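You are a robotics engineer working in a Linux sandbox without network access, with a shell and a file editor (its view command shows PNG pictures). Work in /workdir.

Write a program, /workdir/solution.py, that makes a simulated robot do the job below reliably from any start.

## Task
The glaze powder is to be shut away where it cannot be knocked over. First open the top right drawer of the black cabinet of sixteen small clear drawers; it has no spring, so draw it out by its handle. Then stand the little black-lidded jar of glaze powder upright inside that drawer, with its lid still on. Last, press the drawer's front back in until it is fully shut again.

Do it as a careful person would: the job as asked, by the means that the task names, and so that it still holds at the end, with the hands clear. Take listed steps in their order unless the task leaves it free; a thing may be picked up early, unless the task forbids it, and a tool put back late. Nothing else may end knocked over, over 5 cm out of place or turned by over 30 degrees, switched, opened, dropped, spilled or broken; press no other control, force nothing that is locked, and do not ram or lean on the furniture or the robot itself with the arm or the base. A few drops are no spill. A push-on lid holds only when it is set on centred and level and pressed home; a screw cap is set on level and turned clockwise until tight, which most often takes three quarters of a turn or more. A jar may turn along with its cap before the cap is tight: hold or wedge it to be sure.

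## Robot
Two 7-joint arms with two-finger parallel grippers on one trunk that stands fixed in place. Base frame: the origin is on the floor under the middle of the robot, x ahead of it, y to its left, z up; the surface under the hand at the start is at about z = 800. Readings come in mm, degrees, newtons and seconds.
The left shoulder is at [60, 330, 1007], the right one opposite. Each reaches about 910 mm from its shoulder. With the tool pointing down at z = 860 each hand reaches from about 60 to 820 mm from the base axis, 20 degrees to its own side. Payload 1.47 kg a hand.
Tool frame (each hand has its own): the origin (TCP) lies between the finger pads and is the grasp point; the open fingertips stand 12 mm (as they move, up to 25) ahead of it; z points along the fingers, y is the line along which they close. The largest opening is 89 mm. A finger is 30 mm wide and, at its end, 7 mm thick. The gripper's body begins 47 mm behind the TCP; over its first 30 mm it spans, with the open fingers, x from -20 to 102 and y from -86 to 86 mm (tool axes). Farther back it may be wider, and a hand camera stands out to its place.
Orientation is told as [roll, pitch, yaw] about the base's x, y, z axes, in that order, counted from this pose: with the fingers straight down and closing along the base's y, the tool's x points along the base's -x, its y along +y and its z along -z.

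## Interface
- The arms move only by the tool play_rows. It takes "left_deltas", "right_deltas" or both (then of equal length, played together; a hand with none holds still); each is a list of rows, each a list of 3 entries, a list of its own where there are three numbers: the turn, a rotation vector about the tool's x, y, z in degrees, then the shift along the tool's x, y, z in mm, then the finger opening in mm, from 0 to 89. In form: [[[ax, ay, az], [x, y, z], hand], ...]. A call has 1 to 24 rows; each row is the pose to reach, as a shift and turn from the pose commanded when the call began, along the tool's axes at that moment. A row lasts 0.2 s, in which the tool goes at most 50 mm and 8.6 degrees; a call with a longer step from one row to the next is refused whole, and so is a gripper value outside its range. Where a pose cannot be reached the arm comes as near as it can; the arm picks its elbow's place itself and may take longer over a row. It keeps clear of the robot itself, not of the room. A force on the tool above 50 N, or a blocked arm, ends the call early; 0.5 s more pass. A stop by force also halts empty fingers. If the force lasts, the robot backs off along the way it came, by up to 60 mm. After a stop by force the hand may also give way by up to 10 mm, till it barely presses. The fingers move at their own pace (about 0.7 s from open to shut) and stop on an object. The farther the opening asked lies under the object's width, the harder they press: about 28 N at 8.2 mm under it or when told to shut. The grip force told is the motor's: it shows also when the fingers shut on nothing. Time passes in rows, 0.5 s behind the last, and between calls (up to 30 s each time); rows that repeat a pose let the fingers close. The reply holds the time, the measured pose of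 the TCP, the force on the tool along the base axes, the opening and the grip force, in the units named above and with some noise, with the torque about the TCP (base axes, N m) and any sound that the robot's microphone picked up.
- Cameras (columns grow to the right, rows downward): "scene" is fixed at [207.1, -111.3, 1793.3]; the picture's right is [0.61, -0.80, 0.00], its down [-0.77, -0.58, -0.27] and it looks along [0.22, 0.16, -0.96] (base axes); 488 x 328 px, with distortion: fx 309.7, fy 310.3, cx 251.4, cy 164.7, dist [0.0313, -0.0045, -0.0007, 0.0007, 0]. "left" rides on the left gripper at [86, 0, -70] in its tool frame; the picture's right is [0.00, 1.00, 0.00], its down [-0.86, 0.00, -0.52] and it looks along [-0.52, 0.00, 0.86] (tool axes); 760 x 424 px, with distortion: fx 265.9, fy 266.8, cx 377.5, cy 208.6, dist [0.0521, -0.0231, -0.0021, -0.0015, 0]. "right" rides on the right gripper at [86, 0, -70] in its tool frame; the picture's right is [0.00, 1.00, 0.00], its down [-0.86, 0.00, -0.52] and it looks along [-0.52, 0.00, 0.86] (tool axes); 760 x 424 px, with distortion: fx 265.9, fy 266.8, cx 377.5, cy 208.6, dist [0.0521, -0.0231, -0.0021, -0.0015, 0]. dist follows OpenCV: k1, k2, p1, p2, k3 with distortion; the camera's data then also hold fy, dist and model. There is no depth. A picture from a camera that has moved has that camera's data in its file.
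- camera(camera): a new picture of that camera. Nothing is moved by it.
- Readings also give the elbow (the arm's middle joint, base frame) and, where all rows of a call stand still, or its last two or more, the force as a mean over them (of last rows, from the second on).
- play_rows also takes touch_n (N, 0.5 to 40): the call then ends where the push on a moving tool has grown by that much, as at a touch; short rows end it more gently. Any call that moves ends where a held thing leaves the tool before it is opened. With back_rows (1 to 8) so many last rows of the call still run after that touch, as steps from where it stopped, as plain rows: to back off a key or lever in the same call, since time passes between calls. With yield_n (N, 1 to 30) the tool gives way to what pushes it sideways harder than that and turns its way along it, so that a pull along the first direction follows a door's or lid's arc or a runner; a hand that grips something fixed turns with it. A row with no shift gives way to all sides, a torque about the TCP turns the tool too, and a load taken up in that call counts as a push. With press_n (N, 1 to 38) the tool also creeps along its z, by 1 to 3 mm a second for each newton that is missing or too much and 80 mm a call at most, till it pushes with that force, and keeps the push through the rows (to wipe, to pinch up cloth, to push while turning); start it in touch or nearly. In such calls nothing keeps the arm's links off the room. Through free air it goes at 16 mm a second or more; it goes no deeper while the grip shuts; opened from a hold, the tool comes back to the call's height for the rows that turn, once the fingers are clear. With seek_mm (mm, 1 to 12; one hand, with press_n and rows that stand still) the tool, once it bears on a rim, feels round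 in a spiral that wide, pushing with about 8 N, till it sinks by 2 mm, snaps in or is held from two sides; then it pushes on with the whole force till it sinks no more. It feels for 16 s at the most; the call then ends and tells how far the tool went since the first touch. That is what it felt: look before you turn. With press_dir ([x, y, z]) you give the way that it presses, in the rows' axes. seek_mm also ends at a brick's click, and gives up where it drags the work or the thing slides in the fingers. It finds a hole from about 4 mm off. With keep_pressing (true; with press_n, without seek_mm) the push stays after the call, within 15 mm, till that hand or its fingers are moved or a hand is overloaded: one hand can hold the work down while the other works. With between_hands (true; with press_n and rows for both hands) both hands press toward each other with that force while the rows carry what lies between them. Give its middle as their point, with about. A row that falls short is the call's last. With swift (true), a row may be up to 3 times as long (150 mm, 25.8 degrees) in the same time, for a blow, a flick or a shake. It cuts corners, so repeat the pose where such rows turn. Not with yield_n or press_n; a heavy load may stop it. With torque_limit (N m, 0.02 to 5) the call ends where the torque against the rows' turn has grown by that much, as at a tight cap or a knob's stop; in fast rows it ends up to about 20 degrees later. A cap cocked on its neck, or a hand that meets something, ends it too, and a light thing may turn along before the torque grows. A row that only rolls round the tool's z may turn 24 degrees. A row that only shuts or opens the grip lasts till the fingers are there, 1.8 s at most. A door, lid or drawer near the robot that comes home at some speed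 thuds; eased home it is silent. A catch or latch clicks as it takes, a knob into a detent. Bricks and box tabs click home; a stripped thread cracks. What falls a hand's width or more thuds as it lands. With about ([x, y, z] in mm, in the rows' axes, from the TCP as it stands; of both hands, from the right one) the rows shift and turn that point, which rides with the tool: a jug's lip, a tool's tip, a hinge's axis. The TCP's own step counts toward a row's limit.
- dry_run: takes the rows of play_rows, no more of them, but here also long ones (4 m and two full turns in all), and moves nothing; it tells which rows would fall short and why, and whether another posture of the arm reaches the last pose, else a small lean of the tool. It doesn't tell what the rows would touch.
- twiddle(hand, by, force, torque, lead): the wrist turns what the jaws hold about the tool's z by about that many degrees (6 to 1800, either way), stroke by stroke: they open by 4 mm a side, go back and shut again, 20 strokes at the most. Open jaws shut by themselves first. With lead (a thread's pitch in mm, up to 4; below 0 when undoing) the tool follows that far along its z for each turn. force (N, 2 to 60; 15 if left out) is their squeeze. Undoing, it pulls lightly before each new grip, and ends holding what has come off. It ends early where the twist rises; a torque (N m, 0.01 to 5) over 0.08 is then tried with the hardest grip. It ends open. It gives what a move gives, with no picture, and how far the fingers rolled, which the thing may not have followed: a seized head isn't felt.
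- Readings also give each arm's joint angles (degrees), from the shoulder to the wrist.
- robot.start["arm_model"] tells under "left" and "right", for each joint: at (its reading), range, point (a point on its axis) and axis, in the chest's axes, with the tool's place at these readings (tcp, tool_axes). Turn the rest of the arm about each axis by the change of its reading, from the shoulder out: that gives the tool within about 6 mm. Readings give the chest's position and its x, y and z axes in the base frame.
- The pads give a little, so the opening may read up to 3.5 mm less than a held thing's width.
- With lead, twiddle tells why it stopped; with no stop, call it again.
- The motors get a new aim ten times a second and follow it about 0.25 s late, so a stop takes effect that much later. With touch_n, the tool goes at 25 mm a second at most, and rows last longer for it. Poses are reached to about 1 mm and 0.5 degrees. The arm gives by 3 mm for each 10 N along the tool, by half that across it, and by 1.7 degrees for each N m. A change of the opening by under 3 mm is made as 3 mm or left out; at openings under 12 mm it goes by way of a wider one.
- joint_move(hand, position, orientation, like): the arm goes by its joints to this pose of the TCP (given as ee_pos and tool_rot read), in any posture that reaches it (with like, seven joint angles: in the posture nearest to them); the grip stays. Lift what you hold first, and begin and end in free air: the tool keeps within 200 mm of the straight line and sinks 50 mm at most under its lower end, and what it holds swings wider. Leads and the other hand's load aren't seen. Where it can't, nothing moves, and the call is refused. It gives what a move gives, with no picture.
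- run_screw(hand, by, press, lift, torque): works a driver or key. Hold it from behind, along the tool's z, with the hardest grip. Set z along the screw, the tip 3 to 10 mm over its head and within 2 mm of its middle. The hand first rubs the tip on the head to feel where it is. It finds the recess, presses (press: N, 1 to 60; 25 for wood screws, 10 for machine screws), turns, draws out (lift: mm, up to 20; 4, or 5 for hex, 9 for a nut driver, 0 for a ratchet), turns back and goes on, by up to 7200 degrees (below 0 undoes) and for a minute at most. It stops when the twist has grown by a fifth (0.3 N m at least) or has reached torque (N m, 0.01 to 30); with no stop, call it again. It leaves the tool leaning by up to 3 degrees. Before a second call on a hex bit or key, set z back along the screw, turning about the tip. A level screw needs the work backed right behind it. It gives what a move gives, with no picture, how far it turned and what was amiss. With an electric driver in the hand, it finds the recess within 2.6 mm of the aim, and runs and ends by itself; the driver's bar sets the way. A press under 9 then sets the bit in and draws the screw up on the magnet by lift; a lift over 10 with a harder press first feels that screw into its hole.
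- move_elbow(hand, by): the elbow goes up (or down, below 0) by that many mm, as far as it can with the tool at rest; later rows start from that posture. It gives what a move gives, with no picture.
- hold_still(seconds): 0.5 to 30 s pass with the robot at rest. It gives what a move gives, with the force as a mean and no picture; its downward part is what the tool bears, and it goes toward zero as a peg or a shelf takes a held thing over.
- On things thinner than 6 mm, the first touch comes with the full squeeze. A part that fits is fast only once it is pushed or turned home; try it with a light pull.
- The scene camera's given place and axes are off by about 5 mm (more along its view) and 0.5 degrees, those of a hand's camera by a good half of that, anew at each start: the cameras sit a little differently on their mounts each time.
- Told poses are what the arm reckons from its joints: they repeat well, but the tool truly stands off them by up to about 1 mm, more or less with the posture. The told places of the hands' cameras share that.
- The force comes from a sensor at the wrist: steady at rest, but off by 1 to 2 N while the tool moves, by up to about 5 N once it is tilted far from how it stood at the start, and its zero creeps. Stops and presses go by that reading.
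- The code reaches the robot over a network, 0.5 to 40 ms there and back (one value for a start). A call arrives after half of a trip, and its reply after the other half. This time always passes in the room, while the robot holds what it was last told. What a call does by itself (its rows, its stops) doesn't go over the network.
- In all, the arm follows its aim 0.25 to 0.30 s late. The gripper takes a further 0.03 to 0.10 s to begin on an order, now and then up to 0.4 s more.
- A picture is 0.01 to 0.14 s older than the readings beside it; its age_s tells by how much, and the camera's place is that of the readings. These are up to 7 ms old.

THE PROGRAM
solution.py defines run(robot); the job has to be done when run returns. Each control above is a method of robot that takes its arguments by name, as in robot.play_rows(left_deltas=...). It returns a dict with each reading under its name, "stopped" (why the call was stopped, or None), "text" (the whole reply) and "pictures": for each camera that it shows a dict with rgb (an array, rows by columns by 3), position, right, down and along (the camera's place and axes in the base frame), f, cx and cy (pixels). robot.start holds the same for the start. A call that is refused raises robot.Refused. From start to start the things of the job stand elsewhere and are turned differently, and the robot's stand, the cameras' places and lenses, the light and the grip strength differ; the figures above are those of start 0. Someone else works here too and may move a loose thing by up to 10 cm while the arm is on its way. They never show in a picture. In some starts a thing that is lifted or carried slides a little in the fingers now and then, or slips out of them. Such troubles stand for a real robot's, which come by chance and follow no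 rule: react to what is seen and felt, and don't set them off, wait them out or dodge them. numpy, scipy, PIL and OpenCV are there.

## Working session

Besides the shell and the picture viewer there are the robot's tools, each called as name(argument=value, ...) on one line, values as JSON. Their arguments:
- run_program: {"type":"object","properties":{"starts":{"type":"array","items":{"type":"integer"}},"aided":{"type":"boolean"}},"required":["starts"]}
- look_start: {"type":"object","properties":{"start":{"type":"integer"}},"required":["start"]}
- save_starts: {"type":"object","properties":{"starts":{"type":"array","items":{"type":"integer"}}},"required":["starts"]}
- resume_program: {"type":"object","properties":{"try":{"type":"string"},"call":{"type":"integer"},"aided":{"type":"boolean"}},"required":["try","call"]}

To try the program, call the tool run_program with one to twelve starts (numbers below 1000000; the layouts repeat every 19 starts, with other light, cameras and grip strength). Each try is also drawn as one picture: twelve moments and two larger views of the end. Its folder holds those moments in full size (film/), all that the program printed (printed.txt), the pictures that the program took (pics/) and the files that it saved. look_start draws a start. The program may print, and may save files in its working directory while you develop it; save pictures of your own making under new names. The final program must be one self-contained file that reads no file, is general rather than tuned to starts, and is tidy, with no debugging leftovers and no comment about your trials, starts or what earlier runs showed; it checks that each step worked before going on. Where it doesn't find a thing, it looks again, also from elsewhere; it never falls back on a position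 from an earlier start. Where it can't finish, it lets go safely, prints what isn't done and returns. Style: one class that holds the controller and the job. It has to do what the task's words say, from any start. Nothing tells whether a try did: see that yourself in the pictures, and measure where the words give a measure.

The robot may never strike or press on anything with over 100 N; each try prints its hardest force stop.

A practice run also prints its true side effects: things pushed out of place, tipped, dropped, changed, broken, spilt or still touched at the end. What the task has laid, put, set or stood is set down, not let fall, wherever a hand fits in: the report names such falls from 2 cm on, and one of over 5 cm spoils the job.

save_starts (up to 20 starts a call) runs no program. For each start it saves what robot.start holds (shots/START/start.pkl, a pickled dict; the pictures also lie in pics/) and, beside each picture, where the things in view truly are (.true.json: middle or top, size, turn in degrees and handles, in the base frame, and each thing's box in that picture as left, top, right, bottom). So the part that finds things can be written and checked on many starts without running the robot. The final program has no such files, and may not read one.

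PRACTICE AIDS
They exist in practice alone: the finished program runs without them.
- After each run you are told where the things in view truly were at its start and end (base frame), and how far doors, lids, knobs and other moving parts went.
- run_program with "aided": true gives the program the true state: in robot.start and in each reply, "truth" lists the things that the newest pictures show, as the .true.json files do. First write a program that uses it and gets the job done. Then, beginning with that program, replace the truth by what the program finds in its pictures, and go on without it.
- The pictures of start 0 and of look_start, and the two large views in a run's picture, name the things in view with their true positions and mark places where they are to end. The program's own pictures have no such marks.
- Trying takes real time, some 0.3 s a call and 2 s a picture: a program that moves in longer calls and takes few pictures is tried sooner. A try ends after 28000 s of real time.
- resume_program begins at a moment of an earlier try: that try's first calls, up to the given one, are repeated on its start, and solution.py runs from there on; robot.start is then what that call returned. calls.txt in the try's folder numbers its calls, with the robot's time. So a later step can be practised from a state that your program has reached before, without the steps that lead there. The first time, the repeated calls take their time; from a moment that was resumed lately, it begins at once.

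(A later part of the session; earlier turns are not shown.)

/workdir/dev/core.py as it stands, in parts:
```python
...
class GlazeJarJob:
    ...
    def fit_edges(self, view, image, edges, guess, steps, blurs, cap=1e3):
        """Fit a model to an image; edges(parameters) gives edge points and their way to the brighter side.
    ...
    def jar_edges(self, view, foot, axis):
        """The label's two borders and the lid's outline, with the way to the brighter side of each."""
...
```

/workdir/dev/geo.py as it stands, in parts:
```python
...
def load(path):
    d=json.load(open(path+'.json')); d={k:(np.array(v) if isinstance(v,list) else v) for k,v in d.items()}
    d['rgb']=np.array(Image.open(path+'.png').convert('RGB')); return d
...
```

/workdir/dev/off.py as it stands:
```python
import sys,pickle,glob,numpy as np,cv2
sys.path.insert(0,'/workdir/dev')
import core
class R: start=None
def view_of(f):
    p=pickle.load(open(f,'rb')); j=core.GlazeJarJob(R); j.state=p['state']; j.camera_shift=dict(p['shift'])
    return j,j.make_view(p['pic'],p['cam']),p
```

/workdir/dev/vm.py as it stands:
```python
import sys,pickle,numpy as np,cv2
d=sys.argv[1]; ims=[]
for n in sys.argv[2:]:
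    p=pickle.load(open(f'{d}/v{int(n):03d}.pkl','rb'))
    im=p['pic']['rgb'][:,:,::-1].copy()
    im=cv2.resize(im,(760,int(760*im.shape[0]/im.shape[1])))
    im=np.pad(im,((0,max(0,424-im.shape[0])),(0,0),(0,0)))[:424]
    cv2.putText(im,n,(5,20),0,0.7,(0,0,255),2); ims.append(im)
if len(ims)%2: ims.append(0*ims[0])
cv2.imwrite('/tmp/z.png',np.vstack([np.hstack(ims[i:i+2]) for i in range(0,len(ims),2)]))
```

run_program(starts=[32,101,202,303,404,505,606,707,808,909])

```text
start 32: the program ran to its end; ended at 83 s after 50 calls; force stops 0; side effects: none; picture: runs/007_start32/film.png
truly, at the start (base frame, mm): top right parts cabinet drawer middle [709.0, 24.0, 1048.0], slid to 0.0 (shut 0.0, open 125.0); glaze powder jar middle [414.0, -260.0, 824.0], turned -90.0 degrees; top right parts cabinet drawer inside top [711.0, 24.0, 1031.0], turned -90.0 degrees; lid middle [414.0, -260.0, 845.0], turned -90.0 degrees; record board middle [444.0, -120.0, 801.0], turned -86.0 degrees; model kerbstone middle [667.0, 24.0, 964.0], turned -82.0 degrees; model door step middle [667.0, 216.0, 1035.0], turned -99.0 degrees
truly, at the end (base frame, mm): top right parts cabinet drawer middle [709.0, 24.0, 1048.0], slid to -0.0 (shut 0.0, open 125.0); glaze powder jar middle [683.0, 24.0, 1055.0], turned -60.0 degrees; lid middle [683.0, 24.0, 1076.0], turned -60.0 degrees; model kerbstone middle [667.0, 24.0, 964.0], turned -82.0 degrees; top third parts cabinet drawer middle [709.0, 121.0, 1048.0], slid to 0.0 (shut 0.0, open 125.0); model plank middle [664.0, 121.0, 959.0], turned -95.0 degrees; second right parts cabinet drawer middle [709.0, 24.0, 975.0], slid to 0.0 (shut 0.0, open 125.0); model kerbstone middle [707.0, 24.0, 964.0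], turned -96.0 degrees; model door step middle [667.0, 216.0, 1035.0], turned -99.0 degrees; second third parts cabinet drawer middle [709.0, 121.0, 975.0], slid to 0.0 (shut 0.0, open 125.0); model plank middle [709.0, 124.0, 959.0], turned -90.0 degrees; balsa strip middle [669.0, 24.0, 887.0], turned -83.0 degrees; top second parts cabinet drawer middle [709.0, 218.0, 1048.0], slid to 0.0 (shut 0.0, open 125.0); model kerbstone middle [751.0, 23.0, 964.0], turned -85.0 degrees; model door step middle [710.0, 220.0, 1035.0], turned -83.0 degrees; third right parts cabinet drawer middle [709.0, 24.0, 902.0], slid to 0.0 (shut 0.0, open 125.0)
truly, parts that move: top right parts cabinet drawer slides from 0 (shut) to 125 (open) mm: 0 at the start, 0 to 119.6 on the way, -0 at the end; top second parts cabinet drawer slides from 0 (shut) to 125 (open) mm: 0 at the start, 0 to 0 on the way, 0 at the end; top left parts cabinet drawer slides from 0 (shut) to 125 (open) mm: 0 at the start, 0 to 0 on the way, 0 at the end; top third parts cabinet drawer slides from 0 (shut) to 125 (open) mm: 0 at the start, 0 to 0 on the way, 0 at the end; second second parts cabinet drawer slides from 0 (shut) to 125 (open) mm: 0 at the start, 0 to 0 on the way, 0 at the end; second left parts cabinet drawer slides from 0 (shut) to 125 (open) mm: 0 at the start, 0 to 0 on the way, 0 at the end; second right parts cabinet drawer slides from 0 (shut) to 125 (open) mm: 0 at the start, 0 to 0 on the way, 0 at the end; second third parts cabinet drawer slides from 0 (shut) to 125 (open) mm: 0 at the start, 0 to 0 on the way, 0 at the end
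Done: the jar stands in the shut drawer.

start 101: the program ran to its end; ended at 68 s after 36 calls; force stops 0; side effects: none; picture: runs/007_start101/film.png
truly, at the start (base frame, mm): top right parts cabinet drawer middle [659.0, 24.0, 1048.0], slid to 0.0 (shut 0.0, open 125.0); glaze powder jar middle [518.0, -260.0, 824.0], turned -90.0 degrees; model door step middle [617.0, 216.0, 1035.0], turned -99.0 degrees; top third parts cabinet drawer middle [659.0, 121.0, 1048.0], slid to 0.0 (shut 0.0, open 125.0); model plank middle [614.0, 121.0, 959.0], turned -95.0 degrees; top second parts cabinet drawer middle [659.0, 218.0, 1048.0], slid to 0.0 (shut 0.0, open 125.0); model door step middle [660.0, 220.0, 1035.0], turned -83.0 degrees; model kerbstone middle [617.0, 24.0, 964.0], turned -82.0 degrees; cork tile middle [618.0, 218.0, 960.0], turned -97.0 degrees; second third parts cabinet drawer middle [659.0, 121.0, 975.0], slid to 0.0 (shut 0.0, open 125.0); second right parts cabinet drawer middle [659.0, 24.0, 975.0], slid to 0.0 (shut 0.0, open 125.0); model plank middle [659.0, 124.0, 959.0], turned -90.0 degrees; second second parts cabinet drawer middle [659.0, 218.0, 975.0], slid to 0.0 (shut 0.0, open 125.0); top left parts cabinet drawer middle [659.0, 315.0, 1048.0], slid to 0.0 (shut 0.0, open 125.0); cork tile middle [659.0, 217.0, 960.0], turned -90.0 degrees; model coping stone middle [615.0, 313.0, 962.0], turned -98.0 degrees
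truly, at the end (base frame, mm): top right parts cabinet drawer middle [659.0, 24.0, 1048.0], slid to -0.0 (shut 0.0, open 125.0); glaze powder jar middle [634.0, 24.0, 1055.0], turned -58.0 degrees; lid middle [634.0, 24.0, 1076.0], turned -58.0 degrees; model kerbstone middle [617.0, 24.0, 964.0], turned -82.0 degrees; top third parts cabinet drawer middle [659.0, 121.0, 1048.0], slid to 0.0 (shut 0.0, open 125.0); model plank middle [614.0, 121.0, 959.0], turned -95.0 degrees; second right parts cabinet drawer middle [659.0, 24.0, 975.0], slid to 0.0 (shut 0.0, open 125.0); model kerbstone middle [657.0, 24.0, 964.0], turned -96.0 degrees; model door step middle [617.0, 216.0, 1035.0], turned -99.0 degrees; second third parts cabinet drawer middle [659.0, 121.0, 975.0], slid to 0.0 (shut 0.0, open 125.0); model plank middle [659.0, 124.0, 959.0], turned -90.0 degrees; balsa strip middle [619.0, 24.0, 887.0], turned -83.0 degrees; top second parts cabinet drawer middle [659.0, 218.0, 1048.0], slid to 0.0 (shut 0.0, open 125.0); model door step middle [660.0, 220.0, 1035.0], turned -83.0 degrees; third right parts cabinet drawer middle [659.0, 24.0, 902.0], slid to 0.0 (shut 0.0, open 125.0); cork tile middle [618.0, 218.0, 960.0], turned -97.0 degrees
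truly, parts that move: top right parts cabinet drawer slides from 0 (shut) to 125 (open) mm: 0 at the start, 0 to 119.4 on the way, -0 at the end; top third parts cabinet drawer slides from 0 (shut) to 125 (open) mm: 0 at the start, 0 to 0 on the way, 0 at the end; top second parts cabinet drawer slides from 0 (shut) to 125 (open) mm: 0 at the start, 0 to 0 on the way, 0 at the end; second third parts cabinet drawer slides from 0 (shut) to 125 (open) mm: 0 at the start, 0 to 0 on the way, 0 at the end; second right parts cabinet drawer slides from 0 (shut) to 125 (open) mm: 0 at the start, 0 to 0 on the way, 0 at the end; second second parts cabinet drawer slides from 0 (shut) to 125 (open) mm: 0 at the start, 0 to 0 on the way, 0 at the end; top left parts cabinet drawer slides from 0 (shut) to 125 (open) mm: 0 at the start, 0 to 0 on the way, 0 at the end; second left parts cabinet drawer slides from 0 (shut) to 125 (open) mm: 0 at the start, 0 to 0 on the way, 0 at the end
Done: the jar stands in the shut drawer.

start 202: the program ran to its end; ended at 65 s after 36 calls; force stops 0; side effects: none; picture: runs/007_start202/film.png
truly, at the start (base frame, mm): top right parts cabinet drawer middle [709.0, 24.0, 1048.0], slid to 0.0 (shut 0.0, open 125.0); glaze powder jar middle [450.0, -153.0, 824.0], turned -90.0 degrees; top right parts cabinet drawer inside top [711.0, 24.0, 1031.0], turned -90.0 degrees; model door step middle [667.0, 216.0, 1035.0], turned -99.0 degrees; top third parts cabinet drawer middle [709.0, 121.0, 1048.0], slid to 0.0 (shut 0.0, open 125.0); top second parts cabinet drawer middle [709.0, 218.0, 1048.0], slid to 0.0 (shut 0.0, open 125.0); model cobble middle [666.0, 315.0, 1036.0], turned -86.0 degrees; model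 door step middle [710.0, 220.0, 1035.0], turned -83.0 degrees; model plank middle [664.0, 121.0, 959.0], turned -95.0 degrees; cork tile middle [668.0, 218.0, 960.0], turned -97.0 degrees; model kerbstone middle [667.0, 24.0, 964.0], turned -82.0 degrees; top left parts cabinet drawer middle [709.0, 315.0, 1048.0], slid to 0.0 (shut 0.0, open 125.0); second third parts cabinet drawer middle [709.0, 121.0, 975.0], slid to 0.0 (shut 0.0, open 125.0); lid middle [450.0, -153.0, 845.0], turned -90.0 degrees; second second parts cabinet drawer middle [709.0, 218.0, 975.0], slid to 0.0 (shut 0.0, open 125.0); model plank middle [709.0, 124.0, 959.0], turned -90.0 degrees
truly, at the end (base frame, mm): top right parts cabinet drawer middle [709.0, 24.0, 1048.0], slid to -0.0 (shut 0.0, open 125.0); glaze powder jar middle [683.0, 24.0, 1055.0], turned -74.0 degrees; top right parts cabinet drawer inside top [711.0, 24.0, 1031.0], turned -90.0 degrees; lid middle [683.0, 24.0, 1076.0], turned -74.0 degrees; model kerbstone middle [667.0, 24.0, 964.0], turned -82.0 degrees; top third parts cabinet drawer middle [709.0, 121.0, 1048.0], slid to 0.0 (shut 0.0, open 125.0); model plank middle [664.0, 121.0, 959.0], turned -95.0 degrees; second right parts cabinet drawer middle [709.0, 24.0, 975.0], slid to 0.0 (shut 0.0, open 125.0); model kerbstone middle [707.0, 24.0, 964.0], turned -96.0 degrees; model door step middle [667.0, 216.0, 1035.0], turned -99.0 degrees; second third parts cabinet drawer middle [709.0, 121.0, 975.0], slid to 0.0 (shut 0.0, open 125.0); model plank middle [709.0, 124.0, 959.0], turned -90.0 degrees; balsa strip middle [669.0, 24.0, 887.0], turned -83.0 degrees; top second parts cabinet drawer middle [709.0, 218.0, 1048.0], slid to 0.0 (shut 0.0, open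 125.0); model door step middle [710.0, 220.0, 1035.0], turned -83.0 degrees; third right parts cabinet drawer middle [709.0, 24.0, 902.0], slid to 0.0 (shut 0.0, open 125.0)
truly, parts that move: top right parts cabinet drawer slides from 0 (shut) to 125 (open) mm: 0 at the start, 0 to 119.9 on the way, -0 at the end; top third parts cabinet drawer slides from 0 (shut) to 125 (open) mm: 0 at the start, 0 to 0 on the way, 0 at the end; top second parts cabinet drawer slides from 0 (shut) to 125 (open) mm: 0 at the start, 0 to 0 on the way, 0 at the end; top left parts cabinet drawer slides from 0 (shut) to 125 (open) mm: 0 at the start, 0 to 0 on the way, 0 at the end; second third parts cabinet drawer slides from 0 (shut) to 125 (open) mm: 0 at the start, 0 to 0 on the way, 0 at the end; second second parts cabinet drawer slides from 0 (shut) to 125 (open) mm: 0 at the start, 0 to 0 on the way, 0 at the end; second left parts cabinet drawer slides from 0 (shut) to 125 (open) mm: 0 at the start, 0 to 0 on the way, 0 at the end; second right parts cabinet drawer slides from 0 (shut) to 125 (open) mm: 0 at the start, 0 to 0 on the way, 0 at the end
Done: the jar stands in the shut drawer.

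start 303: the program ran to its end; ended at 27 s after 16 calls; force stops 0; side effects: none; picture: runs/007_start303/film.png
truly, at the start (base frame, mm): top right parts cabinet drawer middle [759.0, 24.0, 1048.0], slid to 0.0 (shut 0.0, open 125.0); glaze powder jar middle [561.0, -260.0, 824.0], turned -90.0 degrees; top right parts cabinet drawer inside top [761.0, 24.0, 1031.0], turned -90.0 degrees; model door step middle [717.0, 216.0, 1035.0], turned -99.0 degrees; lid middle [561.0, -260.0, 845.0], turned -90.0 degrees; model cobble middle [716.0, 315.0, 1036.0], turned -86.0 degrees; top third parts cabinet drawer middle [759.0, 121.0, 1048.0], slid to 0.0 (shut 0.0, open 125.0); top second parts cabinet drawer middle [759.0, 218.0, 1048.0], slid to 0.0 (shut 0.0, open 125.0); model plank middle [714.0, 121.0, 959.0], turned -95.0 degrees; model door step middle [760.0, 220.0, 1035.0], turned -83.0 degrees
truly, at the end (base frame, mm): top right parts cabinet drawer middle [639.0, 24.0, 1048.0], slid to 120.3 (shut 0.0, open 125.0); glaze powder jar middle [561.0, -260.0, 824.0], turned -90.0 degrees; top right parts cabinet drawer inside top [640.0, 24.0, 1031.0], turned -90.0 degrees; lid middle [561.0, -260.0, 845.0], turned -90.0 degrees; ink pad middle [711.0, -300.0, 808.0], turned -90.0 degrees; record board middle [591.0, -120.0, 801.0], turned -86.0 degrees; rubber stamp middle [761.0, -170.0, 839.0], turned -90.0 degrees; model kerbstone middle [717.0, 24.0, 964.0], turned -82.0 degrees; second right parts cabinet drawer middle [759.0, 24.0, 975.0], slid to 0.0 (shut 0.0, open 125.0); balsa strip middle [719.0, 24.0, 887.0], turned -83.0 degrees; model door step middle [717.0, 216.0, 1035.0], turned -99.0 degrees; model cobble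 middle [716.0, 315.0, 1036.0], turned -86.0 degrees; third right parts cabinet drawer middle [759.0, 24.0, 902.0], slid to 0.0 (shut 0.0, open 125.0); balsa strip middle [758.0, 25.0, 887.0], turned -84.0 degrees; top second parts cabinet drawer middle [759.0, 218.0, 1048.0], slid to 0.0 (shut 0.0, open 125.0); top left parts cabinet drawer middle [759.0, 315.0, 1048.0], slid to 0.0 (shut 0.0, open 125.0)
truly, parts that move: top right parts cabinet drawer slides from 0 (shut) to 125 (open) mm: 0 at the start, 0 to 120.3 on the way, 120.3 at the end; top third parts cabinet drawer slides from 0 (shut) to 125 (open) mm: 0 at the start, 0 to 0 on the way, 0 at the end; top second parts cabinet drawer slides from 0 (shut) to 125 (open) mm: 0 at the start, 0 to 0 on the way, 0 at the end; top left parts cabinet drawer slides from 0 (shut) to 125 (open) mm: 0 at the start, 0 to 0 on the way, 0 at the end; second second parts cabinet drawer slides from 0 (shut) to 125 (open) mm: 0 at the start, 0 to 0 on the way, 0 at the end; second right parts cabinet drawer slides from 0 (shut) to 125 (open) mm: 0 at the start, 0 to 0 on the way, 0 at the end; second third parts cabinet drawer slides from 0 (shut) to 125 (open) mm: 0 at the start, 0 to 0 on the way, 0 at the end; third right parts cabinet drawer slides from 0 (shut) to 125 (open) mm: 0 at the start, 0 to 0 on the way, 0 at the end
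Not done: stand the jar in it, shut the drawer: the jar was not found

start 404: the program ran to its end; ended at 66 s after 36 calls; force stops 0; side effects: none; picture: runs/007_start404/film.png
truly, at the start (base frame, mm): top right parts cabinet drawer middle [609.0, 24.0, 1048.0], slid to 0.0 (shut 0.0, open 125.0); glaze powder jar middle [430.0, -260.0, 824.0], turned -90.0 degrees; top right parts cabinet drawer inside top [611.0, 24.0, 1031.0], turned -90.0 degrees; model door step middle [567.0, 216.0, 1035.0], turned -99.0 degrees; top third parts cabinet drawer middle [609.0, 121.0, 1048.0], slid to 0.0 (shut 0.0, open 125.0); top second parts cabinet drawer middle [609.0, 218.0, 1048.0], slid to 0.0 (shut 0.0, open 125.0); model door step middle [610.0, 220.0, 1035.0], turned -83.0 degrees; model plank middle [564.0, 121.0, 959.0], turned -95.0 degrees; model cobble middle [566.0, 315.0, 1036.0], turned -86.0 degrees; model kerbstone middle [567.0, 24.0, 964.0], turned -82.0 degrees; cork tile middle [568.0, 218.0, 960.0], turned -97.0 degrees; second third parts cabinet drawer middle [609.0, 121.0, 975.0], slid to 0.0 (shut 0.0, open 125.0); top left parts cabinet drawer middle [609.0, 315.0, 1048.0], slid to 0.0 (shut 0.0, open 125.0); second right parts cabinet drawer middle [609.0, 24.0, 975.0], slid to 0.0 (shut 0.0, open 125.0); second second parts cabinet drawer middle [609.0, 218.0, 975.0], slid to 0.0 (shut 0.0, open 125.0); lid middle [430.0, -260.0, 845.0], turned -90.0 degrees
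truly, at the end (base frame, mm): top right parts cabinet drawer middle [609.0, 24.0, 1048.0], slid to -0.0 (shut 0.0, open 125.0); glaze powder jar middle [582.0, 24.0, 1055.0], turned -60.0 degrees; top right parts cabinet drawer inside top [611.0, 24.0, 1031.0], turned -90.0 degrees; lid middle [582.0, 24.0, 1076.0], turned -60.0 degrees; model kerbstone middle [567.0, 24.0, 964.0], turned -82.0 degrees; top third parts cabinet drawer middle [609.0, 121.0, 1048.0], slid to 0.0 (shut 0.0, open 125.0); model plank middle [564.0, 121.0, 959.0], turned -95.0 degrees; second right parts cabinet drawer middle [609.0, 24.0, 975.0], slid to 0.0 (shut 0.0, open 125.0); model kerbstone middle [607.0, 24.0, 964.0], turned -96.0 degrees; model door step middle [567.0, 216.0, 1035.0], turned -99.0 degrees; second third parts cabinet drawer middle [609.0, 121.0, 975.0], slid to 0.0 (shut 0.0, open 125.0); model plank middle [609.0, 124.0, 959.0], turned -90.0 degrees; model cobble middle [566.0, 315.0, 1036.0], turned -86.0 degrees; top second parts cabinet drawer middle [609.0, 218.0, 1048.0], slid to 0.0 (shut 0.0, open 125.0); balsa strip middle [569.0, 24.0, 887.0], turned -83.0 degrees; model door step middle [610.0, 220.0, 1035.0], turned -83.0 degrees
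truly, parts that move: top right parts cabinet drawer slides from 0 (shut) to 125 (open) mm: 0 at the start, 0 to 119.6 on the way, -0 at the end; top third parts cabinet drawer slides from 0 (shut) to 125 (open) mm: 0 at the start, 0 to 0 on the way, 0 at the end; top second parts cabinet drawer slides from 0 (shut) to 125 (open) mm: 0 at the start, 0 to 0 on the way, 0 at the end; second third parts cabinet drawer slides from 0 (shut) to 125 (open) mm: 0 at the start, 0 to 0 on the way, 0 at the end; top left parts cabinet drawer slides from 0 (shut) to 125 (open) mm: 0 at the start, 0 to 0 on the way, 0 at the end; second right parts cabinet drawer slides from 0 (shut) to 125 (open) mm: 0 at the start, 0 to 0 on the way, 0 at the end; second second parts cabinet drawer slides from 0 (shut) to 125 (open) mm: 0 at the start, 0 to 0 on the way, 0 at the end; second left parts cabinet drawer slides from 0 (shut) to 125 (open) mm: 0 at the start, 0 to 0 on the way, 0 at the end
Done: the jar stands in the shut drawer.

start 505: the program ran to its end; ended at 65 s after 36 calls; force stops 0; side effects: none; picture: runs/007_start505/film.png
truly, at the start (base frame, mm): top right parts cabinet drawer middle [659.0, 24.0, 1048.0], slid to 0.0 (shut 0.0, open 125.0); glaze powder jar middle [400.0, -295.0, 824.0], turned -90.0 degrees; lid middle [400.0, -295.0, 845.0], turned -90.0 degrees; model door step middle [617.0, 216.0, 1035.0], turned -99.0 degrees; top third parts cabinet drawer middle [659.0, 121.0, 1048.0], slid to 0.0 (shut 0.0, open 125.0); model kerbstone middle [617.0, 24.0, 964.0], turned -82.0 degrees; model plank middle [614.0, 121.0, 959.0], turned -95.0 degrees; top second parts cabinet drawer middle [659.0, 218.0, 1048.0], slid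 to 0.0 (shut 0.0, open 125.0); model door step middle [660.0, 220.0, 1035.0], turned -83.0 degrees; record board middle [430.0, -155.0, 801.0], turned -86.0 degrees; second right parts cabinet drawer middle [659.0, 24.0, 975.0], slid to 0.0 (shut 0.0, open 125.0); second third parts cabinet drawer middle [659.0, 121.0, 975.0], slid to 0.0 (shut 0.0, open 125.0); cork tile middle [618.0, 218.0, 960.0], turned -97.0 degrees; model cobble middle [616.0, 315.0, 1036.0], turned -86.0 degrees; model kerbstone middle [657.0, 24.0, 964.0], turned -96.0 degrees
truly, at the end (base frame, mm): top right parts cabinet drawer middle [659.0, 24.0, 1048.0], slid to -0.0 (shut 0.0, open 125.0); glaze powder jar middle [635.0, 25.0, 1055.0], turned -56.0 degrees; lid middle [635.0, 25.0, 1076.0], turned -56.0 degrees; model kerbstone middle [617.0, 24.0, 964.0], turned -82.0 degrees; top third parts cabinet drawer middle [659.0, 121.0, 1048.0], slid to 0.0 (shut 0.0, open 125.0); model plank middle [614.0, 121.0, 959.0], turned -95.0 degrees; second right parts cabinet drawer middle [659.0, 24.0, 975.0], slid to 0.0 (shut 0.0, open 125.0); model kerbstone middle [657.0, 24.0, 964.0], turned -96.0 degrees; model door step middle [617.0, 216.0, 1035.0], turned -99.0 degrees; second third parts cabinet drawer middle [659.0, 121.0, 975.0], slid to 0.0 (shut 0.0, open 125.0); model plank middle [659.0, 124.0, 959.0], turned -90.0 degrees; balsa strip middle [619.0, 24.0, 887.0], turned -83.0 degrees; top second parts cabinet drawer middle [659.0, 218.0, 1048.0], slid to 0.0 (shut 0.0, open 125.0); model door step middle [660.0, 220.0, 1035.0], turned -83.0 degrees; cork tile middle [618.0, 218.0, 960.0], turned -97.0 degrees; third right parts cabinet drawer middle [659.0, 24.0, 902.0],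 slid to 0.0 (shut 0.0, open 125.0)
truly, parts that move: top right parts cabinet drawer slides from 0 (shut) to 125 (open) mm: 0 at the start, 0 to 120.4 on the way, -0 at the end; top third parts cabinet drawer slides from 0 (shut) to 125 (open) mm: 0 at the start, 0 to 0 on the way, 0 at the end; top second parts cabinet drawer slides from 0 (shut) to 125 (open) mm: 0 at the start, 0 to 0 on the way, 0 at the end; second right parts cabinet drawer slides from 0 (shut) to 125 (open) mm: 0 at the start, 0 to 0 on the way, 0 at the end; second third parts cabinet drawer slides from 0 (shut) to 125 (open) mm: 0 at the start, 0 to 0 on the way, 0 at the end; top left parts cabinet drawer slides from 0 (shut) to 125 (open) mm: 0 at the start, 0 to 0 on the way, 0 at the end; second second parts cabinet drawer slides from 0 (shut) to 125 (open) mm: 0 at the start, 0 to 0 on the way, 0 at the end; second left parts cabinet drawer slides from 0 (shut) to 125 (open) mm: 0 at the start, 0 to 0 on the way, 0 at the end
Done: the jar stands in the shut drawer.

start 606: the program ran to its end; ended at 66 s after 36 calls; force stops 0; side effects: none; picture: runs/007_start606/film.png
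truly, at the start (base frame, mm): top right parts cabinet drawer middle [659.0, 24.0, 1048.0], slid to 0.0 (shut 0.0, open 125.0); glaze powder jar middle [400.0, -185.0, 824.0], turned -90.0 degrees; top right parts cabinet drawer inside top [661.0, 24.0, 1031.0], turned -90.0 degrees; model door step middle [617.0, 216.0, 1035.0], turned -99.0 degrees; top third parts cabinet drawer middle [659.0, 121.0, 1048.0], slid to 0.0 (shut 0.0, open 125.0); model plank middle [614.0, 121.0, 959.0], turned -95.0 degrees; top second parts cabinet drawer middle [659.0, 218.0, 1048.0], slid to 0.0 (shut 0.0, open 125.0); model kerbstone middle [617.0, 24.0, 964.0], turned -82.0 degrees; model door step middle [660.0, 220.0, 1035.0], turned -83.0 degrees; model cobble middle [616.0, 315.0, 1036.0], turned -86.0 degrees; lid middle [400.0, -185.0, 845.0], turned -90.0 degrees; cork tile middle [618.0, 218.0, 960.0], turned -97.0 degrees; second third parts cabinet drawer middle [659.0, 121.0, 975.0], slid to 0.0 (shut 0.0, open 125.0)
truly, at the end (base frame, mm): top right parts cabinet drawer middle [659.0, 24.0, 1048.0], slid to -0.0 (shut 0.0, open 125.0); glaze powder jar middle [633.0, 25.0, 1055.0], turned -73.0 degrees; lid middle [633.0, 25.0, 1076.0], turned -73.0 degrees; model kerbstone middle [617.0, 24.0, 964.0], turned -82.0 degrees; top third parts cabinet drawer middle [659.0, 121.0, 1048.0], slid to 0.0 (shut 0.0, open 125.0); model plank middle [614.0, 121.0, 959.0], turned -95.0 degrees; second right parts cabinet drawer middle [659.0, 24.0, 975.0], slid to 0.0 (shut 0.0, open 125.0); model kerbstone middle [657.0, 24.0, 964.0], turned -96.0 degrees; model door step middle [617.0, 216.0, 1035.0], turned -99.0 degrees; second third parts cabinet drawer middle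 [659.0, 121.0, 975.0], slid to 0.0 (shut 0.0, open 125.0); model plank middle [659.0, 124.0, 959.0], turned -90.0 degrees; top second parts cabinet drawer middle [659.0, 218.0, 1048.0], slid to 0.0 (shut 0.0, open 125.0); balsa strip middle [619.0, 24.0, 887.0], turned -83.0 degrees; model door step middle [660.0, 220.0, 1035.0], turned -83.0 degrees; cork tile middle [618.0, 218.0, 960.0], turned -97.0 degrees; third right parts cabinet drawer middle [659.0, 24.0, 902.0], slid to 0.0 (shut 0.0, open 125.0)
truly, parts that move: top right parts cabinet drawer slides from 0 (shut) to 125 (open) mm: 0 at the start, 0 to 120.6 on the way, -0 at the end; top third parts cabinet drawer slides from 0 (shut) to 125 (open) mm: 0 at the start, 0 to 0 on the way, 0 at the end; top second parts cabinet drawer slides from 0 (shut) to 125 (open) mm: 0 at the start, 0 to 0 on the way, 0 at the end; second third parts cabinet drawer slides from 0 (shut) to 125 (open) mm: 0 at the start, 0 to 0 on the way, 0 at the end; top left parts cabinet drawer slides from 0 (shut) to 125 (open) mm: 0 at the start, 0 to 0 on the way, 0 at the end; second second parts cabinet drawer slides from 0 (shut) to 125 (open) mm: 0 at the start, 0 to 0 on the way, 0 at the end; second left parts cabinet drawer slides from 0 (shut) to 125 (open) mm: 0 at the start, 0 to 0 on the way, 0 at the end; second right parts cabinet drawer slides from 0 (shut) to 125 (open) mm: 0 at the start, 0 to 0 on the way, 0 at the end
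Done: the jar stands in the shut drawer.

start 707: the program ran to its end; ended at 68 s after 36 calls; force stops 0; side effects: none; picture: runs/007_start707/film.png
truly, at the start (base frame, mm): top right parts cabinet drawer middle [709.0, 24.0, 1048.0], slid to 0.0 (shut 0.0, open 125.0); glaze powder jar middle [450.0, -301.0, 824.0], turned -90.0 degrees; lid middle [450.0, -301.0, 845.0], turned -90.0 degrees; record board middle [480.0, -161.0, 801.0], turned -86.0 degrees; model kerbstone middle [667.0, 24.0, 964.0], turned -82.0 degrees; model door step middle [667.0, 216.0, 1035.0], turned -99.0 degrees
truly, at the end (base frame, mm): top right parts cabinet drawer middle [709.0, 24.0, 1048.0], slid to -0.0 (shut 0.0, open 125.0); glaze powder jar middle [683.0, 24.0, 1055.0], turned -54.0 degrees; lid middle [683.0, 24.0, 1076.0], turned -54.0 degrees; model kerbstone middle [667.0, 24.0, 964.0], turned -82.0 degrees; top third parts cabinet drawer middle [709.0, 121.0, 1048.0], slid to 0.0 (shut 0.0, open 125.0); model plank middle [664.0, 121.0, 959.0], turned -95.0 degrees; second right parts cabinet drawer middle [709.0, 24.0, 975.0], slid to 0.0 (shut 0.0, open 125.0); model kerbstone middle [707.0, 24.0, 964.0], turned -96.0 degrees; model door step middle [667.0, 216.0, 1035.0], turned -99.0 degrees; second third parts cabinet drawer middle [709.0, 121.0, 975.0], slid to 0.0 (shut 0.0, open 125.0); model plank middle [709.0, 124.0, 959.0], turned -90.0 degrees; balsa strip middle [669.0, 24.0, 887.0], turned -83.0 degrees; top second parts cabinet drawer middle [709.0, 218.0, 1048.0], slid to 0.0 (shut 0.0, open 125.0); model door step middle [710.0, 220.0, 1035.0], turned -83.0 degrees; cork tile middle [668.0, 218.0, 960.0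], turned -97.0 degrees; third right parts cabinet drawer middle [709.0, 24.0, 902.0], slid to 0.0 (shut 0.0, open 125.0)
truly, parts that move: top right parts cabinet drawer slides from 0 (shut) to 125 (open) mm: 0 at the start, 0 to 119.9 on the way, -0 at the end; top second parts cabinet drawer slides from 0 (shut) to 125 (open) mm: 0 at the start, 0 to 0 on the way, 0 at the end; top left parts cabinet drawer slides from 0 (shut) to 125 (open) mm: 0 at the start, 0 to 0 on the way, 0 at the end; top third parts cabinet drawer slides from 0 (shut) to 125 (open) mm: 0 at the start, 0 to 0 on the way, 0 at the end; second second parts cabinet drawer slides from 0 (shut) to 125 (open) mm: 0 at the start, 0 to 0 on the way, 0 at the end; second left parts cabinet drawer slides from 0 (shut) to 125 (open) mm: 0 at the start, 0 to 0 on the way, 0 at the end; second right parts cabinet drawer slides from 0 (shut) to 125 (open) mm: 0 at the start, 0 to 0 on the way, 0 at the end; second third parts cabinet drawer slides from 0 (shut) to 125 (open) mm: 0 at the start, 0 to 0 on the way, 0 at the end
Done: the jar stands in the shut drawer.

start 808: the program ran to its end; ended at 67 s after 36 calls; force stops 0; side effects: none; picture: runs/007_start808/film.png
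truly, at the start (base frame, mm): top right parts cabinet drawer middle [659.0, 24.0, 1048.0], slid to 0.0 (shut 0.0, open 125.0); glaze powder jar middle [366.0, -260.0, 824.0], turned -90.0 degrees; top right parts cabinet drawer inside top [660.0, 24.0, 1031.0], turned -90.0 degrees; model door step middle [617.0, 217.0, 1035.0], turned -99.0 degrees; top third parts cabinet drawer middle [659.0, 121.0, 1048.0], slid to 0.0 (shut 0.0, open 125.0); model plank middle [614.0, 121.0, 959.0], turned -95.0 degrees; top second parts cabinet drawer middle [659.0, 218.0, 1048.0], slid to 0.0 (shut 0.0, open 125.0); model kerbstone middle [617.0, 24.0, 964.0], turned -82.0 degrees; model door step middle [660.0, 220.0, 1035.0], turned -83.0 degrees; cork tile middle [618.0, 218.0, 960.0], turned -97.0 degrees; second third parts cabinet drawer middle [659.0, 121.0, 975.0], slid to 0.0 (shut 0.0, open 125.0); model cobble middle [616.0, 315.0, 1036.0], turned -86.0 degrees; model plank middle [659.0, 124.0, 959.0], turned -90.0 degrees; second right parts cabinet drawer middle [659.0, 24.0, 975.0], slid to 0.0 (shut 0.0, open 125.0); model kerbstone middle [657.0, 24.0, 964.0], turned -96.0 degrees; second second parts cabinet drawer middle [659.0, 218.0, 975.0], slid to 0.0 (shut 0.0, open 125.0)
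truly, at the end (base frame, mm): top right parts cabinet drawer middle [659.0, 24.0, 1048.0], slid to -0.0 (shut 0.0, open 125.0); glaze powder jar middle [635.0, 24.0, 1055.0], turned -63.0 degrees; top right parts cabinet drawer inside top [661.0, 24.0, 1031.0], turned -90.0 degrees; lid middle [635.0, 24.0, 1076.0], turned -63.0 degrees; model kerbstone middle [617.0, 24.0, 964.0], turned -82.0 degrees; top third parts cabinet drawer middle [659.0, 121.0, 1048.0], slid to 0.0 (shut 0.0, open 125.0); model plank middle [614.0, 121.0, 959.0], turned -95.0 degrees; second right parts cabinet drawer middle [659.0, 24.0, 975.0], slid to 0.0 (shut 0.0, open 125.0); model kerbstone middle [657.0, 24.0, 964.0], turned -96.0 degrees; model door step middle [617.0, 217.0, 1035.0], turned -99.0 degrees; second third parts cabinet drawer middle [659.0, 121.0, 975.0], slid to 0.0 (shut 0.0, open 125.0); model plank middle [659.0, 124.0, 959.0], turned -90.0 degrees; balsa strip middle [619.0, 25.0, 887.0], turned -83.0 degrees; top second parts cabinet drawer middle [659.0, 218.0, 1048.0], slid to 0.0 (shut 0.0, open 125.0); model door step middle [660.0, 220.0, 1035.0], turned -83.0 degrees; third right parts cabinet drawer middle [659.0, 24.0, 902.0], slid to 0.0 (shut 0.0, open 125.0)
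truly, parts that move: top right parts cabinet drawer slides from 0 (shut) to 125 (open) mm: 0 at the start, 0 to 121 on the way, -0 at the end; top third parts cabinet drawer slides from 0 (shut) to 125 (open) mm: 0 at the start, 0 to 0 on the way, 0 at the end; top second parts cabinet drawer slides from 0 (shut) to 125 (open) mm: 0 at the start, 0 to 0 on the way, 0 at the end; second third parts cabinet drawer slides from 0 (shut) to 125 (open) mm: 0 at the start, 0 to 0 on the way, 0 at the end; second right parts cabinet drawer slides from 0 (shut) to 125 (open) mm: 0 at the start, 0 to 0 on the way, 0 at the end; second second parts cabinet drawer slides from 0 (shut) to 125 (open) mm: 0 at the start, 0 to 0 on the way, 0 at the end; top left parts cabinet drawer slides from 0 (shut) to 125 (open) mm: 0 at the start, 0 to 0 on the way, 0 at the end; second left parts cabinet drawer slides from 0 (shut) to 125 (open) mm: 0 at the start, 0 to 0 on the way, 0 at the end
Done: the jar stands in the shut drawer.

start 909: the program ran to its end; ended at 67 s after 36 calls; force stops 0; side effects: none; picture: runs/007_start909/film.png
truly, at the start (base frame, mm): top right parts cabinet drawer middle [709.0, 24.0, 1048.0], slid to 0.0 (shut 0.0, open 125.0); glaze powder jar middle [499.0, -260.0, 824.0], turned -90.0 degrees; top right parts cabinet drawer inside top [710.0, 24.0, 1031.0], turned -90.0 degrees; lid middle [499.0, -260.0, 845.0], turned -90.0 degrees; model door step middle [667.0, 217.0, 1035.0], turned -99.0 degrees
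truly, at the end (base frame, mm): top right parts cabinet drawer middle [709.0, 24.0, 1048.0], slid to -0.0 (shut 0.0, open 125.0); glaze powder jar middle [692.0, 24.0, 1055.0], turned -52.0 degrees; top right parts cabinet drawer inside top [711.0, 24.0, 1031.0], turned -90.0 degrees; lid middle [692.0, 24.0, 1076.0], turned -52.0 degrees; model kerbstone middle [667.0, 24.0, 964.0], turned -82.0 degrees; top third parts cabinet drawer middle [709.0, 121.0, 1048.0], slid to 0.0 (shut 0.0, open 125.0); model plank middle [664.0, 121.0, 959.0], turned -95.0 degrees; second right parts cabinet drawer middle [709.0, 24.0, 975.0], slid to 0.0 (shut 0.0, open 125.0); model kerbstone middle [707.0, 24.0, 964.0], turned -96.0 degrees; model door step middle [667.0, 217.0, 1035.0], turned -99.0 degrees; second third parts cabinet drawer middle [709.0, 121.0, 975.0], slid to 0.0 (shut 0.0, open 125.0); model plank middle [709.0, 124.0, 959.0], turned -90.0 degrees; top second parts cabinet drawer middle [709.0, 218.0, 1048.0], slid to 0.0 (shut 0.0, open 125.0); balsa strip middle [669.0, 25.0, 887.0], turned -83.0 degrees; model door step middle [710.0, 220.0, 1035.0], turned -83.0 degrees; cork tile middle [668.0, 218.0, 960.0], turned -97.0 degrees
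truly, parts that move: top right parts cabinet drawer slides from 0 (shut) to 125 (open) mm: 0 at the start, 0 to 119.5 on the way, -0 at the end; top second parts cabinet drawer slides from 0 (shut) to 125 (open) mm: 0 at the start, 0 to 0 on the way, 0 at the end; top left parts cabinet drawer slides from 0 (shut) to 125 (open) mm: 0 at the start, 0 to 0 on the way, 0 at the end; top third parts cabinet drawer slides from 0 (shut) to 125 (open) mm: 0 at the start, 0 to 0 on the way, 0 at the end; second second parts cabinet drawer slides from 0 (shut) to 125 (open) mm: 0 at the start, 0 to 0 on the way, 0 at the end; second left parts cabinet drawer slides from 0 (shut) to 125 (open) mm: 0 at the start, 0 to 0 on the way, 0 at the end; second right parts cabinet drawer slides from 0 (shut) to 125 (open) mm: 0 at the start, 0 to 0 on the way, 0 at the end; second third parts cabinet drawer slides from 0 (shut) to 125 (open) mm: 0 at the start, 0 to 0 on the way, 0 at the end
Done: the jar stands in the shut drawer.
```

```bash
cd /workdir; c() { sed -E 's/ q \[[^]]*\]//' | cut -c1-260; }; sed -n 16,46p runs/007_start32/log.txt | c; echo; sed -n 15,22p runs/007_start303/log.txt | c; echo;  sed -n 28,38p runs/007_start909/log.txt | c; python dev/vm.py runs/007_start303 14; cp /tmp/z.png /tmp/z1.png
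```

```text
13 travel<stow_jar 27.4 [414.0, -260.2, 1060.7] [-0.2, -21.2, -28.8] F [0.2, -0.2, 0.2] w 88.8    
14 CAM right look<stow_jar 
   note jar [414.56, -259.83, 800.0] 0.7 0.89
15 travel<pick_jar<stow_jar 29.3 [413.6, -259.8, 929.9] [0.0, -20.9, -28.9] F [0.0, 0.2, 0.0] w 88.8    
16 CAM right look<pick_jar<stow_jar 
   note jar [414.64, -259.83, 800.0] 0.7 0.89
   note seen [414.64, -259.83, 800.0] 0.08
17 travel<pick_jar<stow_jar 30.6 [414.6, -260.0, 885.1] [0.1, -20.9, -28.9] F [0.4, -0.2, 0.0] w 88.8    
18 CAM right look<pick_jar<stow_jar 
   note jar [414.69, -259.59, 800.0] 0.6 0.75
   note seen [414.69, -259.59, 800.0] 0.25
19 feel<pick_jar<stow_jar 33.0 [415.5, -259.0, 850.7] [0.1, -20.9, -28.9] F [0.5, -0.3, 0.1] w 88.8    
20 CAM right look<pick_jar<stow_jar 
   note last [414.86, -259.63, 800.0] 0.67
21 fingers<pick_jar<stow_jar 35.1 [415.6, -258.9, 850.9] [0.1, -20.9, -28.9] F [0.5, -0.3, 0.1] w 38.0    
22 stow_jar 36.6 [415.3, -259.0, 890.7] [0.1, -20.9, -28.9] F [0.3, -0.2, 0.0] w 19.6  STOP in row 5 (right hand): the held thing left the tool; the commanded pose is now the measured one  
23 stow_jar 39.1 [415.3, -259.1, 890.6] [0.1, -20.9, -28.9] F [0.3, -0.3, 0.1] w 19.6    
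24 CAM right look<stow_jar 
25 fingers<stow_jar 41.1 [415.3, -259.1, 890.6] [0.1, -20.9, -28.9] F [0.2, -0.3, 0.0] w 88.4    
26 travel<stow_jar 42.0 [415.1, -258.9, 930.3] [0.1, -21.0, -28.9] F [0.2, -0.2, -0.1] w 88.4    
27 travel<stow_jar 43.6 [414.5, -259.4, 1060.2] [0.2, -21.0, -28.9] F [0.4, 0.0, 0.1] w 88.4    
28 CAM right look<stow_jar 
   note jar [414.1, -260.96, 800.0] 0.73 0.89
29 travel<pick_jar<stow_jar 45.5 [414.2, -261.8, 929.5] [-0.1, -20.9, -28.9] F [0.2, 0.1, -0.2] w 88.4    
30 CAM right look<pick_jar<stow_jar 
   note jar [414.18, -261.0, 800.0] 0.71 0.89
   note seen [414.18, -261.0, 800.0] 0.09
31 travel<pick_jar<stow_jar 46.9 [413.7, -261.0, 885.1] [-0.2, -20.9, -28.9] F [0.3, -0.2, -0.2] w 88.4    
32 CAM right look<pick_jar<stow_jar 
   note jar [414.55, -261.17, 800.0] 0.58 0.74
   note seen [414.55, -261.17, 800.0] 0.41

12 travel<stow_jar 25.4 [559.6, -260.7, 1163.3] [0.0, -29.0, -32.2] F [0.2, 0.2, 0.6] w 88.8    
13 travel<stow_jar 26.8 [559.9, -260.3, 1059.6] [-0.1, -29.0, -32.2] F [0.1, 0.1, 0.6] w 88.8    
14 CAM right look<stow_jar 
   note jar [628.54, -530.26, 800.0] 0.17 0.37
15 CAM left look<stow_jar 
16 CAM scene stow_jar 

20 CAM right look<pick_jar<stow_jar 
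   note last [500.93, -260.05, 800.0] 0.67
21 fingers<pick_jar<stow_jar 35.0 [501.1, -259.0, 851.6] [0.0, -21.0, -31.0] F [0.0, -0.9, 2.1] w 37.3    
22 stow_jar 36.8 [500.6, -259.5, 891.2] [0.0, -21.0, -31.1] F [0.2, -0.5, -0.9] w 37.3    
23 stow_jar 38.5 [500.3, -259.5, 950.9] [0.2, -20.9, -0.2] F [0.0, -0.6, -0.6] w 37.0    
24 stow_jar 41.3 [500.6, -259.6, 1173.3] [0.1, -20.9, -0.3] F [0.1, -0.6, -0.5] w 36.3    
25 stow_jar 44.6 [563.0, 24.7, 1172.5] [0.0, -21.4, 0.1] F [0.0, -0.6, -0.9] w 36.3    
26 CAM right look<stow_jar 
27 feel<stow_jar 49.6 [564.2, 24.4, 1086.6] [0.0, -21.4, 0.1] F [-0.1, -0.5, 0.2] w 36.3  STOP in row 22 (right hand): the force on the tool changed by as much as was asked; the commanded pose now lies on the row's li  
   note set [-0.56, -0.11, 54.73]
28 fingers<stow_jar 51.2 [564.2, 24.5, 1086.7] [0.0, -21.4, 0.1] F [0.0, -0.7, -0.3] w 45.2    
```

```bash
cd /workdir; python - <<'EOF'
import pickle,cv2,numpy as np
ims=[pickle.load(open(f'/workdir/runs/{f}.pkl','rb'))['pic']['rgb'][:,:,::-1] for f in ['007_start303/v014','007_start32/v024','007_start909/v026','007_start909/v030']]
cv2.imwrite('/tmp/z.png',np.vstack([np.hstack(ims[:2]),np.hstack(ims[2:])]))
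EOF
python - <<'EOF'
import sys; sys.path.insert(0,'/workdir/dev')
from off import *
from scipy.spatial.transform import Rotation as Ro
for f in sorted(glob.glob('/workdir/runs/00[67]_start*/v0[234]*.pkl')):
    j,v,p=view_of(f)
    if not(34<v['width']<40): continue
    A=v['axes']; fw=np.cross(A[:,1],core.UP)
    def pose(q):
        ax=Ro.from_rotvec(A[:,1]*q[2],degrees=True).apply(core.UP); return v['tcp']+fw*q[0]+core.UP*q[1]-45*ax,ax
    res=[j.fit_edges(v,v['white'],lambda q:j.jar_edges(v,*pose(q)),[0,-6+dz,t],[1,1,2],(3.,1.5),cap=.5) for dz in(0,-8) for t in(-15,0,15)]
    q,m=max(res,key=lambda r:r[1]); T=p['truth'].get('glaze powder jar')
    ft,ax=pose(q)
    print(f[-24:],q.round(1),round(m*2,2),(ft+24*ax-T['centre']).round(1) if T else '',T['tilt'] if T else '')
EOF
```

```text
uns/006_start14/v026.pkl [ 1.6 -7.   3.6] 0.59 [ 0.9  0.  -1. ] 0
uns/006_start15/v026.pkl [  1.9 -10.   -0.1] 0.52 [ 1.9  0.2 -2.6] 2
uns/006_start16/v026.pkl [-0.5 -5.7  2.4] 0.74 [-0.3  0.3  1. ] 1
uns/006_start17/v026.pkl [ 23.5 -41.7  29.3] 0.53 [ 23.   -0.  -32.8] 0
runs/006_start3/v026.pkl [-0.4 -4.4  2.5] 0.7 [0.1 0.2 1.3] 1
runs/006_start4/v026.pkl [ 0.5 -7.8 -1.4] 0.69 [ 0.4  0.5 -0.4] 4
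runs/006_start7/v026.pkl [-1.1 -4.3  2.9] 0.73 [0.2 0.  1.7] 0
runs/006_start8/v026.pkl [ 0.6 -5.1  2.1] 0.76 [ 0.1 -0.2  0.6] 1
runs/006_start9/v026.pkl [-3.  -4.5  4.7] 0.74 [-2.7 -0.7  3. ] 1
ns/007_start101/v026.pkl [ 2.3 -8.6  3.4] 0.56  
ns/007_start202/v026.pkl [-0.2 -6.2  3.3] 0.72  
uns/007_start32/v040.pkl [-0.3 -5.3  2.8] 0.74  
ns/007_start404/v026.pkl [ 0.6 -7.2  3. ] 0.59  
ns/007_start505/v026.pkl [-6.2  0.6 -3. ] 0.6  
ns/007_start606/v026.pkl [-7.  -0.3 -3.1] 0.65  
ns/007_start707/v026.pkl [-0.  -6.1  2.3] 0.73  
ns/007_start808/v026.pkl [-8.6  2.6 -3.6] 0.58  
ns/007_start909/v026.pkl [ 1.5 -7.4 -4. ] 0.79  
```

View /tmp/z.png

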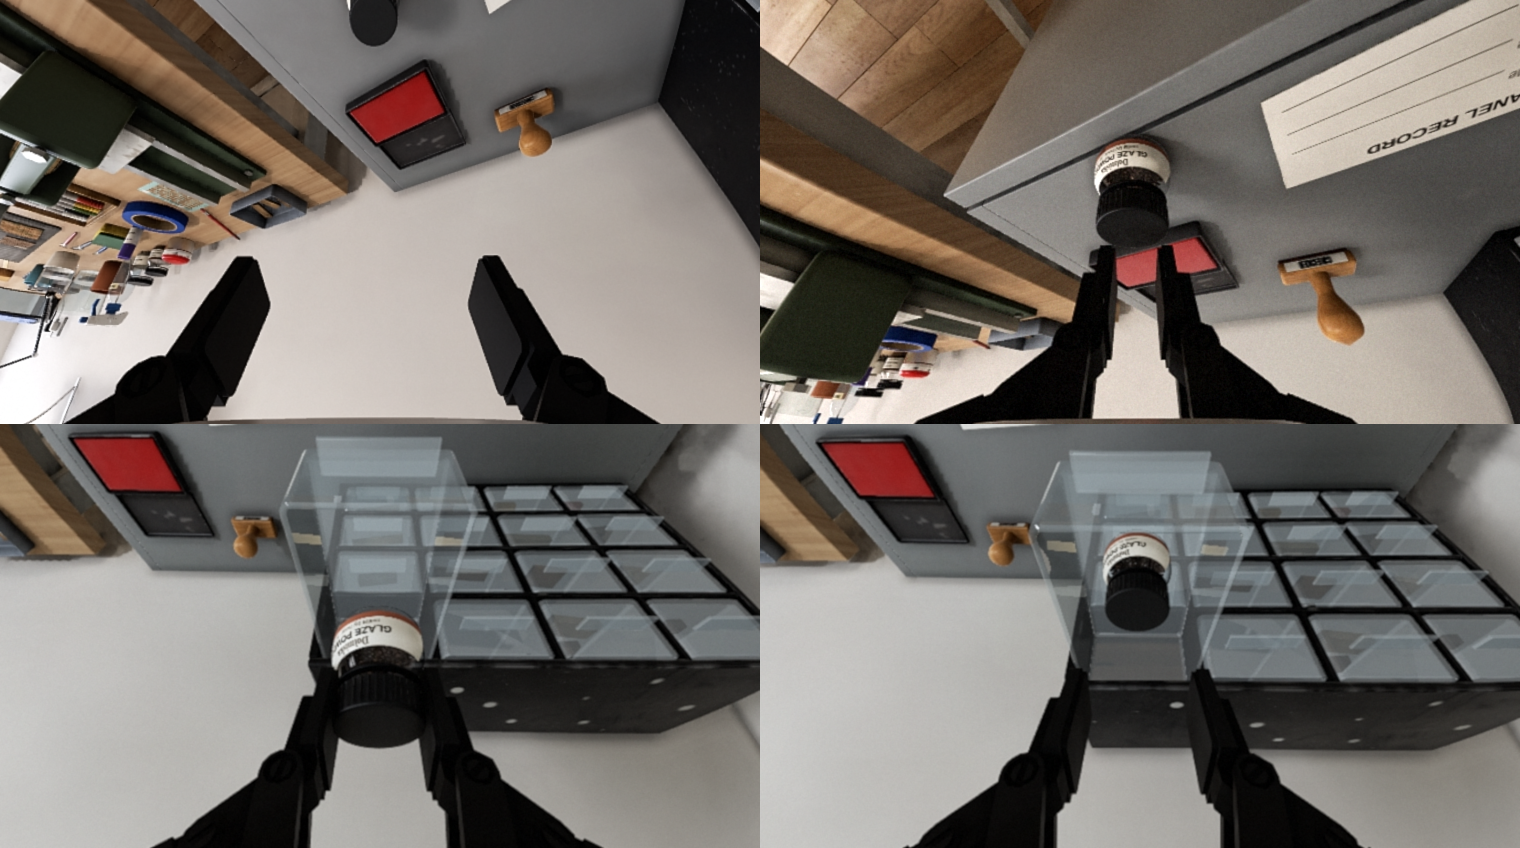

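```bash
cd /workdir; cat > solution.py <<'EOF'
def run(robot):
    for rows in ([[[0,0,40],[0,0,100],89],[[0,0,120],[0,0,200],89]], [[[0,0,-90],[0,0,100],89],[[0,0,0],[-900,0,200],89]]):
        r=robot.dry_run(right_deltas=rows)
        print({k:(v if k!='pictures' else list(v)) for k,v in r.items()})
EOF
```

```text
(no output)
```

run_program(starts=[8], aided=true)

```text
start 8: the program ran to its end; ended at 0 s after 2 calls; force stops 0; side effects: none; picture: runs/008_start8/film.png
truly, at the start (base frame, mm): top right parts cabinet drawer middle [709.0, 24.0, 1048.0], slid to 0.0 (shut 0.0, open 125.0); glaze powder jar middle [531.0, -260.0, 824.0], turned -90.0 degrees; top right parts cabinet drawer inside top [710.0, 24.0, 1031.0], turned -90.0 degrees
truly, at the end (base frame, mm): top right parts cabinet drawer middle [709.0, 24.0, 1048.0], slid to 0.0 (shut 0.0, open 125.0); glaze powder jar middle [531.0, -260.0, 824.0], turned -90.0 degrees; top right parts cabinet drawer inside top [710.0, 24.0, 1031.0], turned -90.0 degrees
truly, parts that move: top right parts cabinet drawer slides from 0 (shut) to 125 (open) mm: 0 at the start, 0 to 0 on the way, 0 at the end
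{'stopped': None, 'text': 'every row is in reach', 'every row is in reach': '', 'truth': [{'name': 'top right parts cabinet drawer', 'centre': [709.0, 24.0, 1048.0], 'handles': [[626.0, 24.0, 1063.0]], 'moves': 'slides', 'axis': [-1.0, 0.0, 0.0], 'now': 0.0, 'shut_open': [0.0, 125.0]}, {'name': 'glaze powder jar', 'centre': [531.0, -260.0, 824.0], 'size': [44.0, 44.0, 48.0], 'yaw': -90.0, 'tilt': 0, 'foot_top_z': [800.0, 848.0]}, {'name': 'top right parts cabinet drawer inside', 'top': [710.0, 24.0, 1031.0], 'size': [83.0, 145.0], 'yaw': -90.0}], 'pictures': []}
{'stopped': None, 'text': 'right hand would fall short: row 2 (row 2: joint 7 at its end (1 is at the shoulder); short by 702.0 mm and 69.0 degrees; no clear posture reaches the last pose from here)', 'right hand would fall short': 'row 2 (row 2: joint 7 at its end (1 is at the shoulder); short by 702.0 mm and 69.0 degrees; no clear posture reaches the last pose from here)', 'truth': [{'name': 'top right parts cabinet drawer', 'centre': [709.0, 24.0, 1048.0], 'handles': [[626.0, 24.0, 1063.0]], 'moves': 'slides', 'axis': [-1.0, 0.0, 0.0], 'now': 0.0, 'shut_open': [0.0, 125.0]}, {'name': 'glaze powder jar', 'centre': [531.0, -260.0, 824.0], 'size': [44.0, 44.0, 48.0], 'yaw': -90.0, 'tilt': 0, 'foot_top_z': [800.0, 848.0]}, {'name': 'top right parts cabinet drawer inside', 'top': [710.0, 24.0, 1031.0], 'size': [83.0, 145.0], 'yaw': -90.0}], 'pictures': []}
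```

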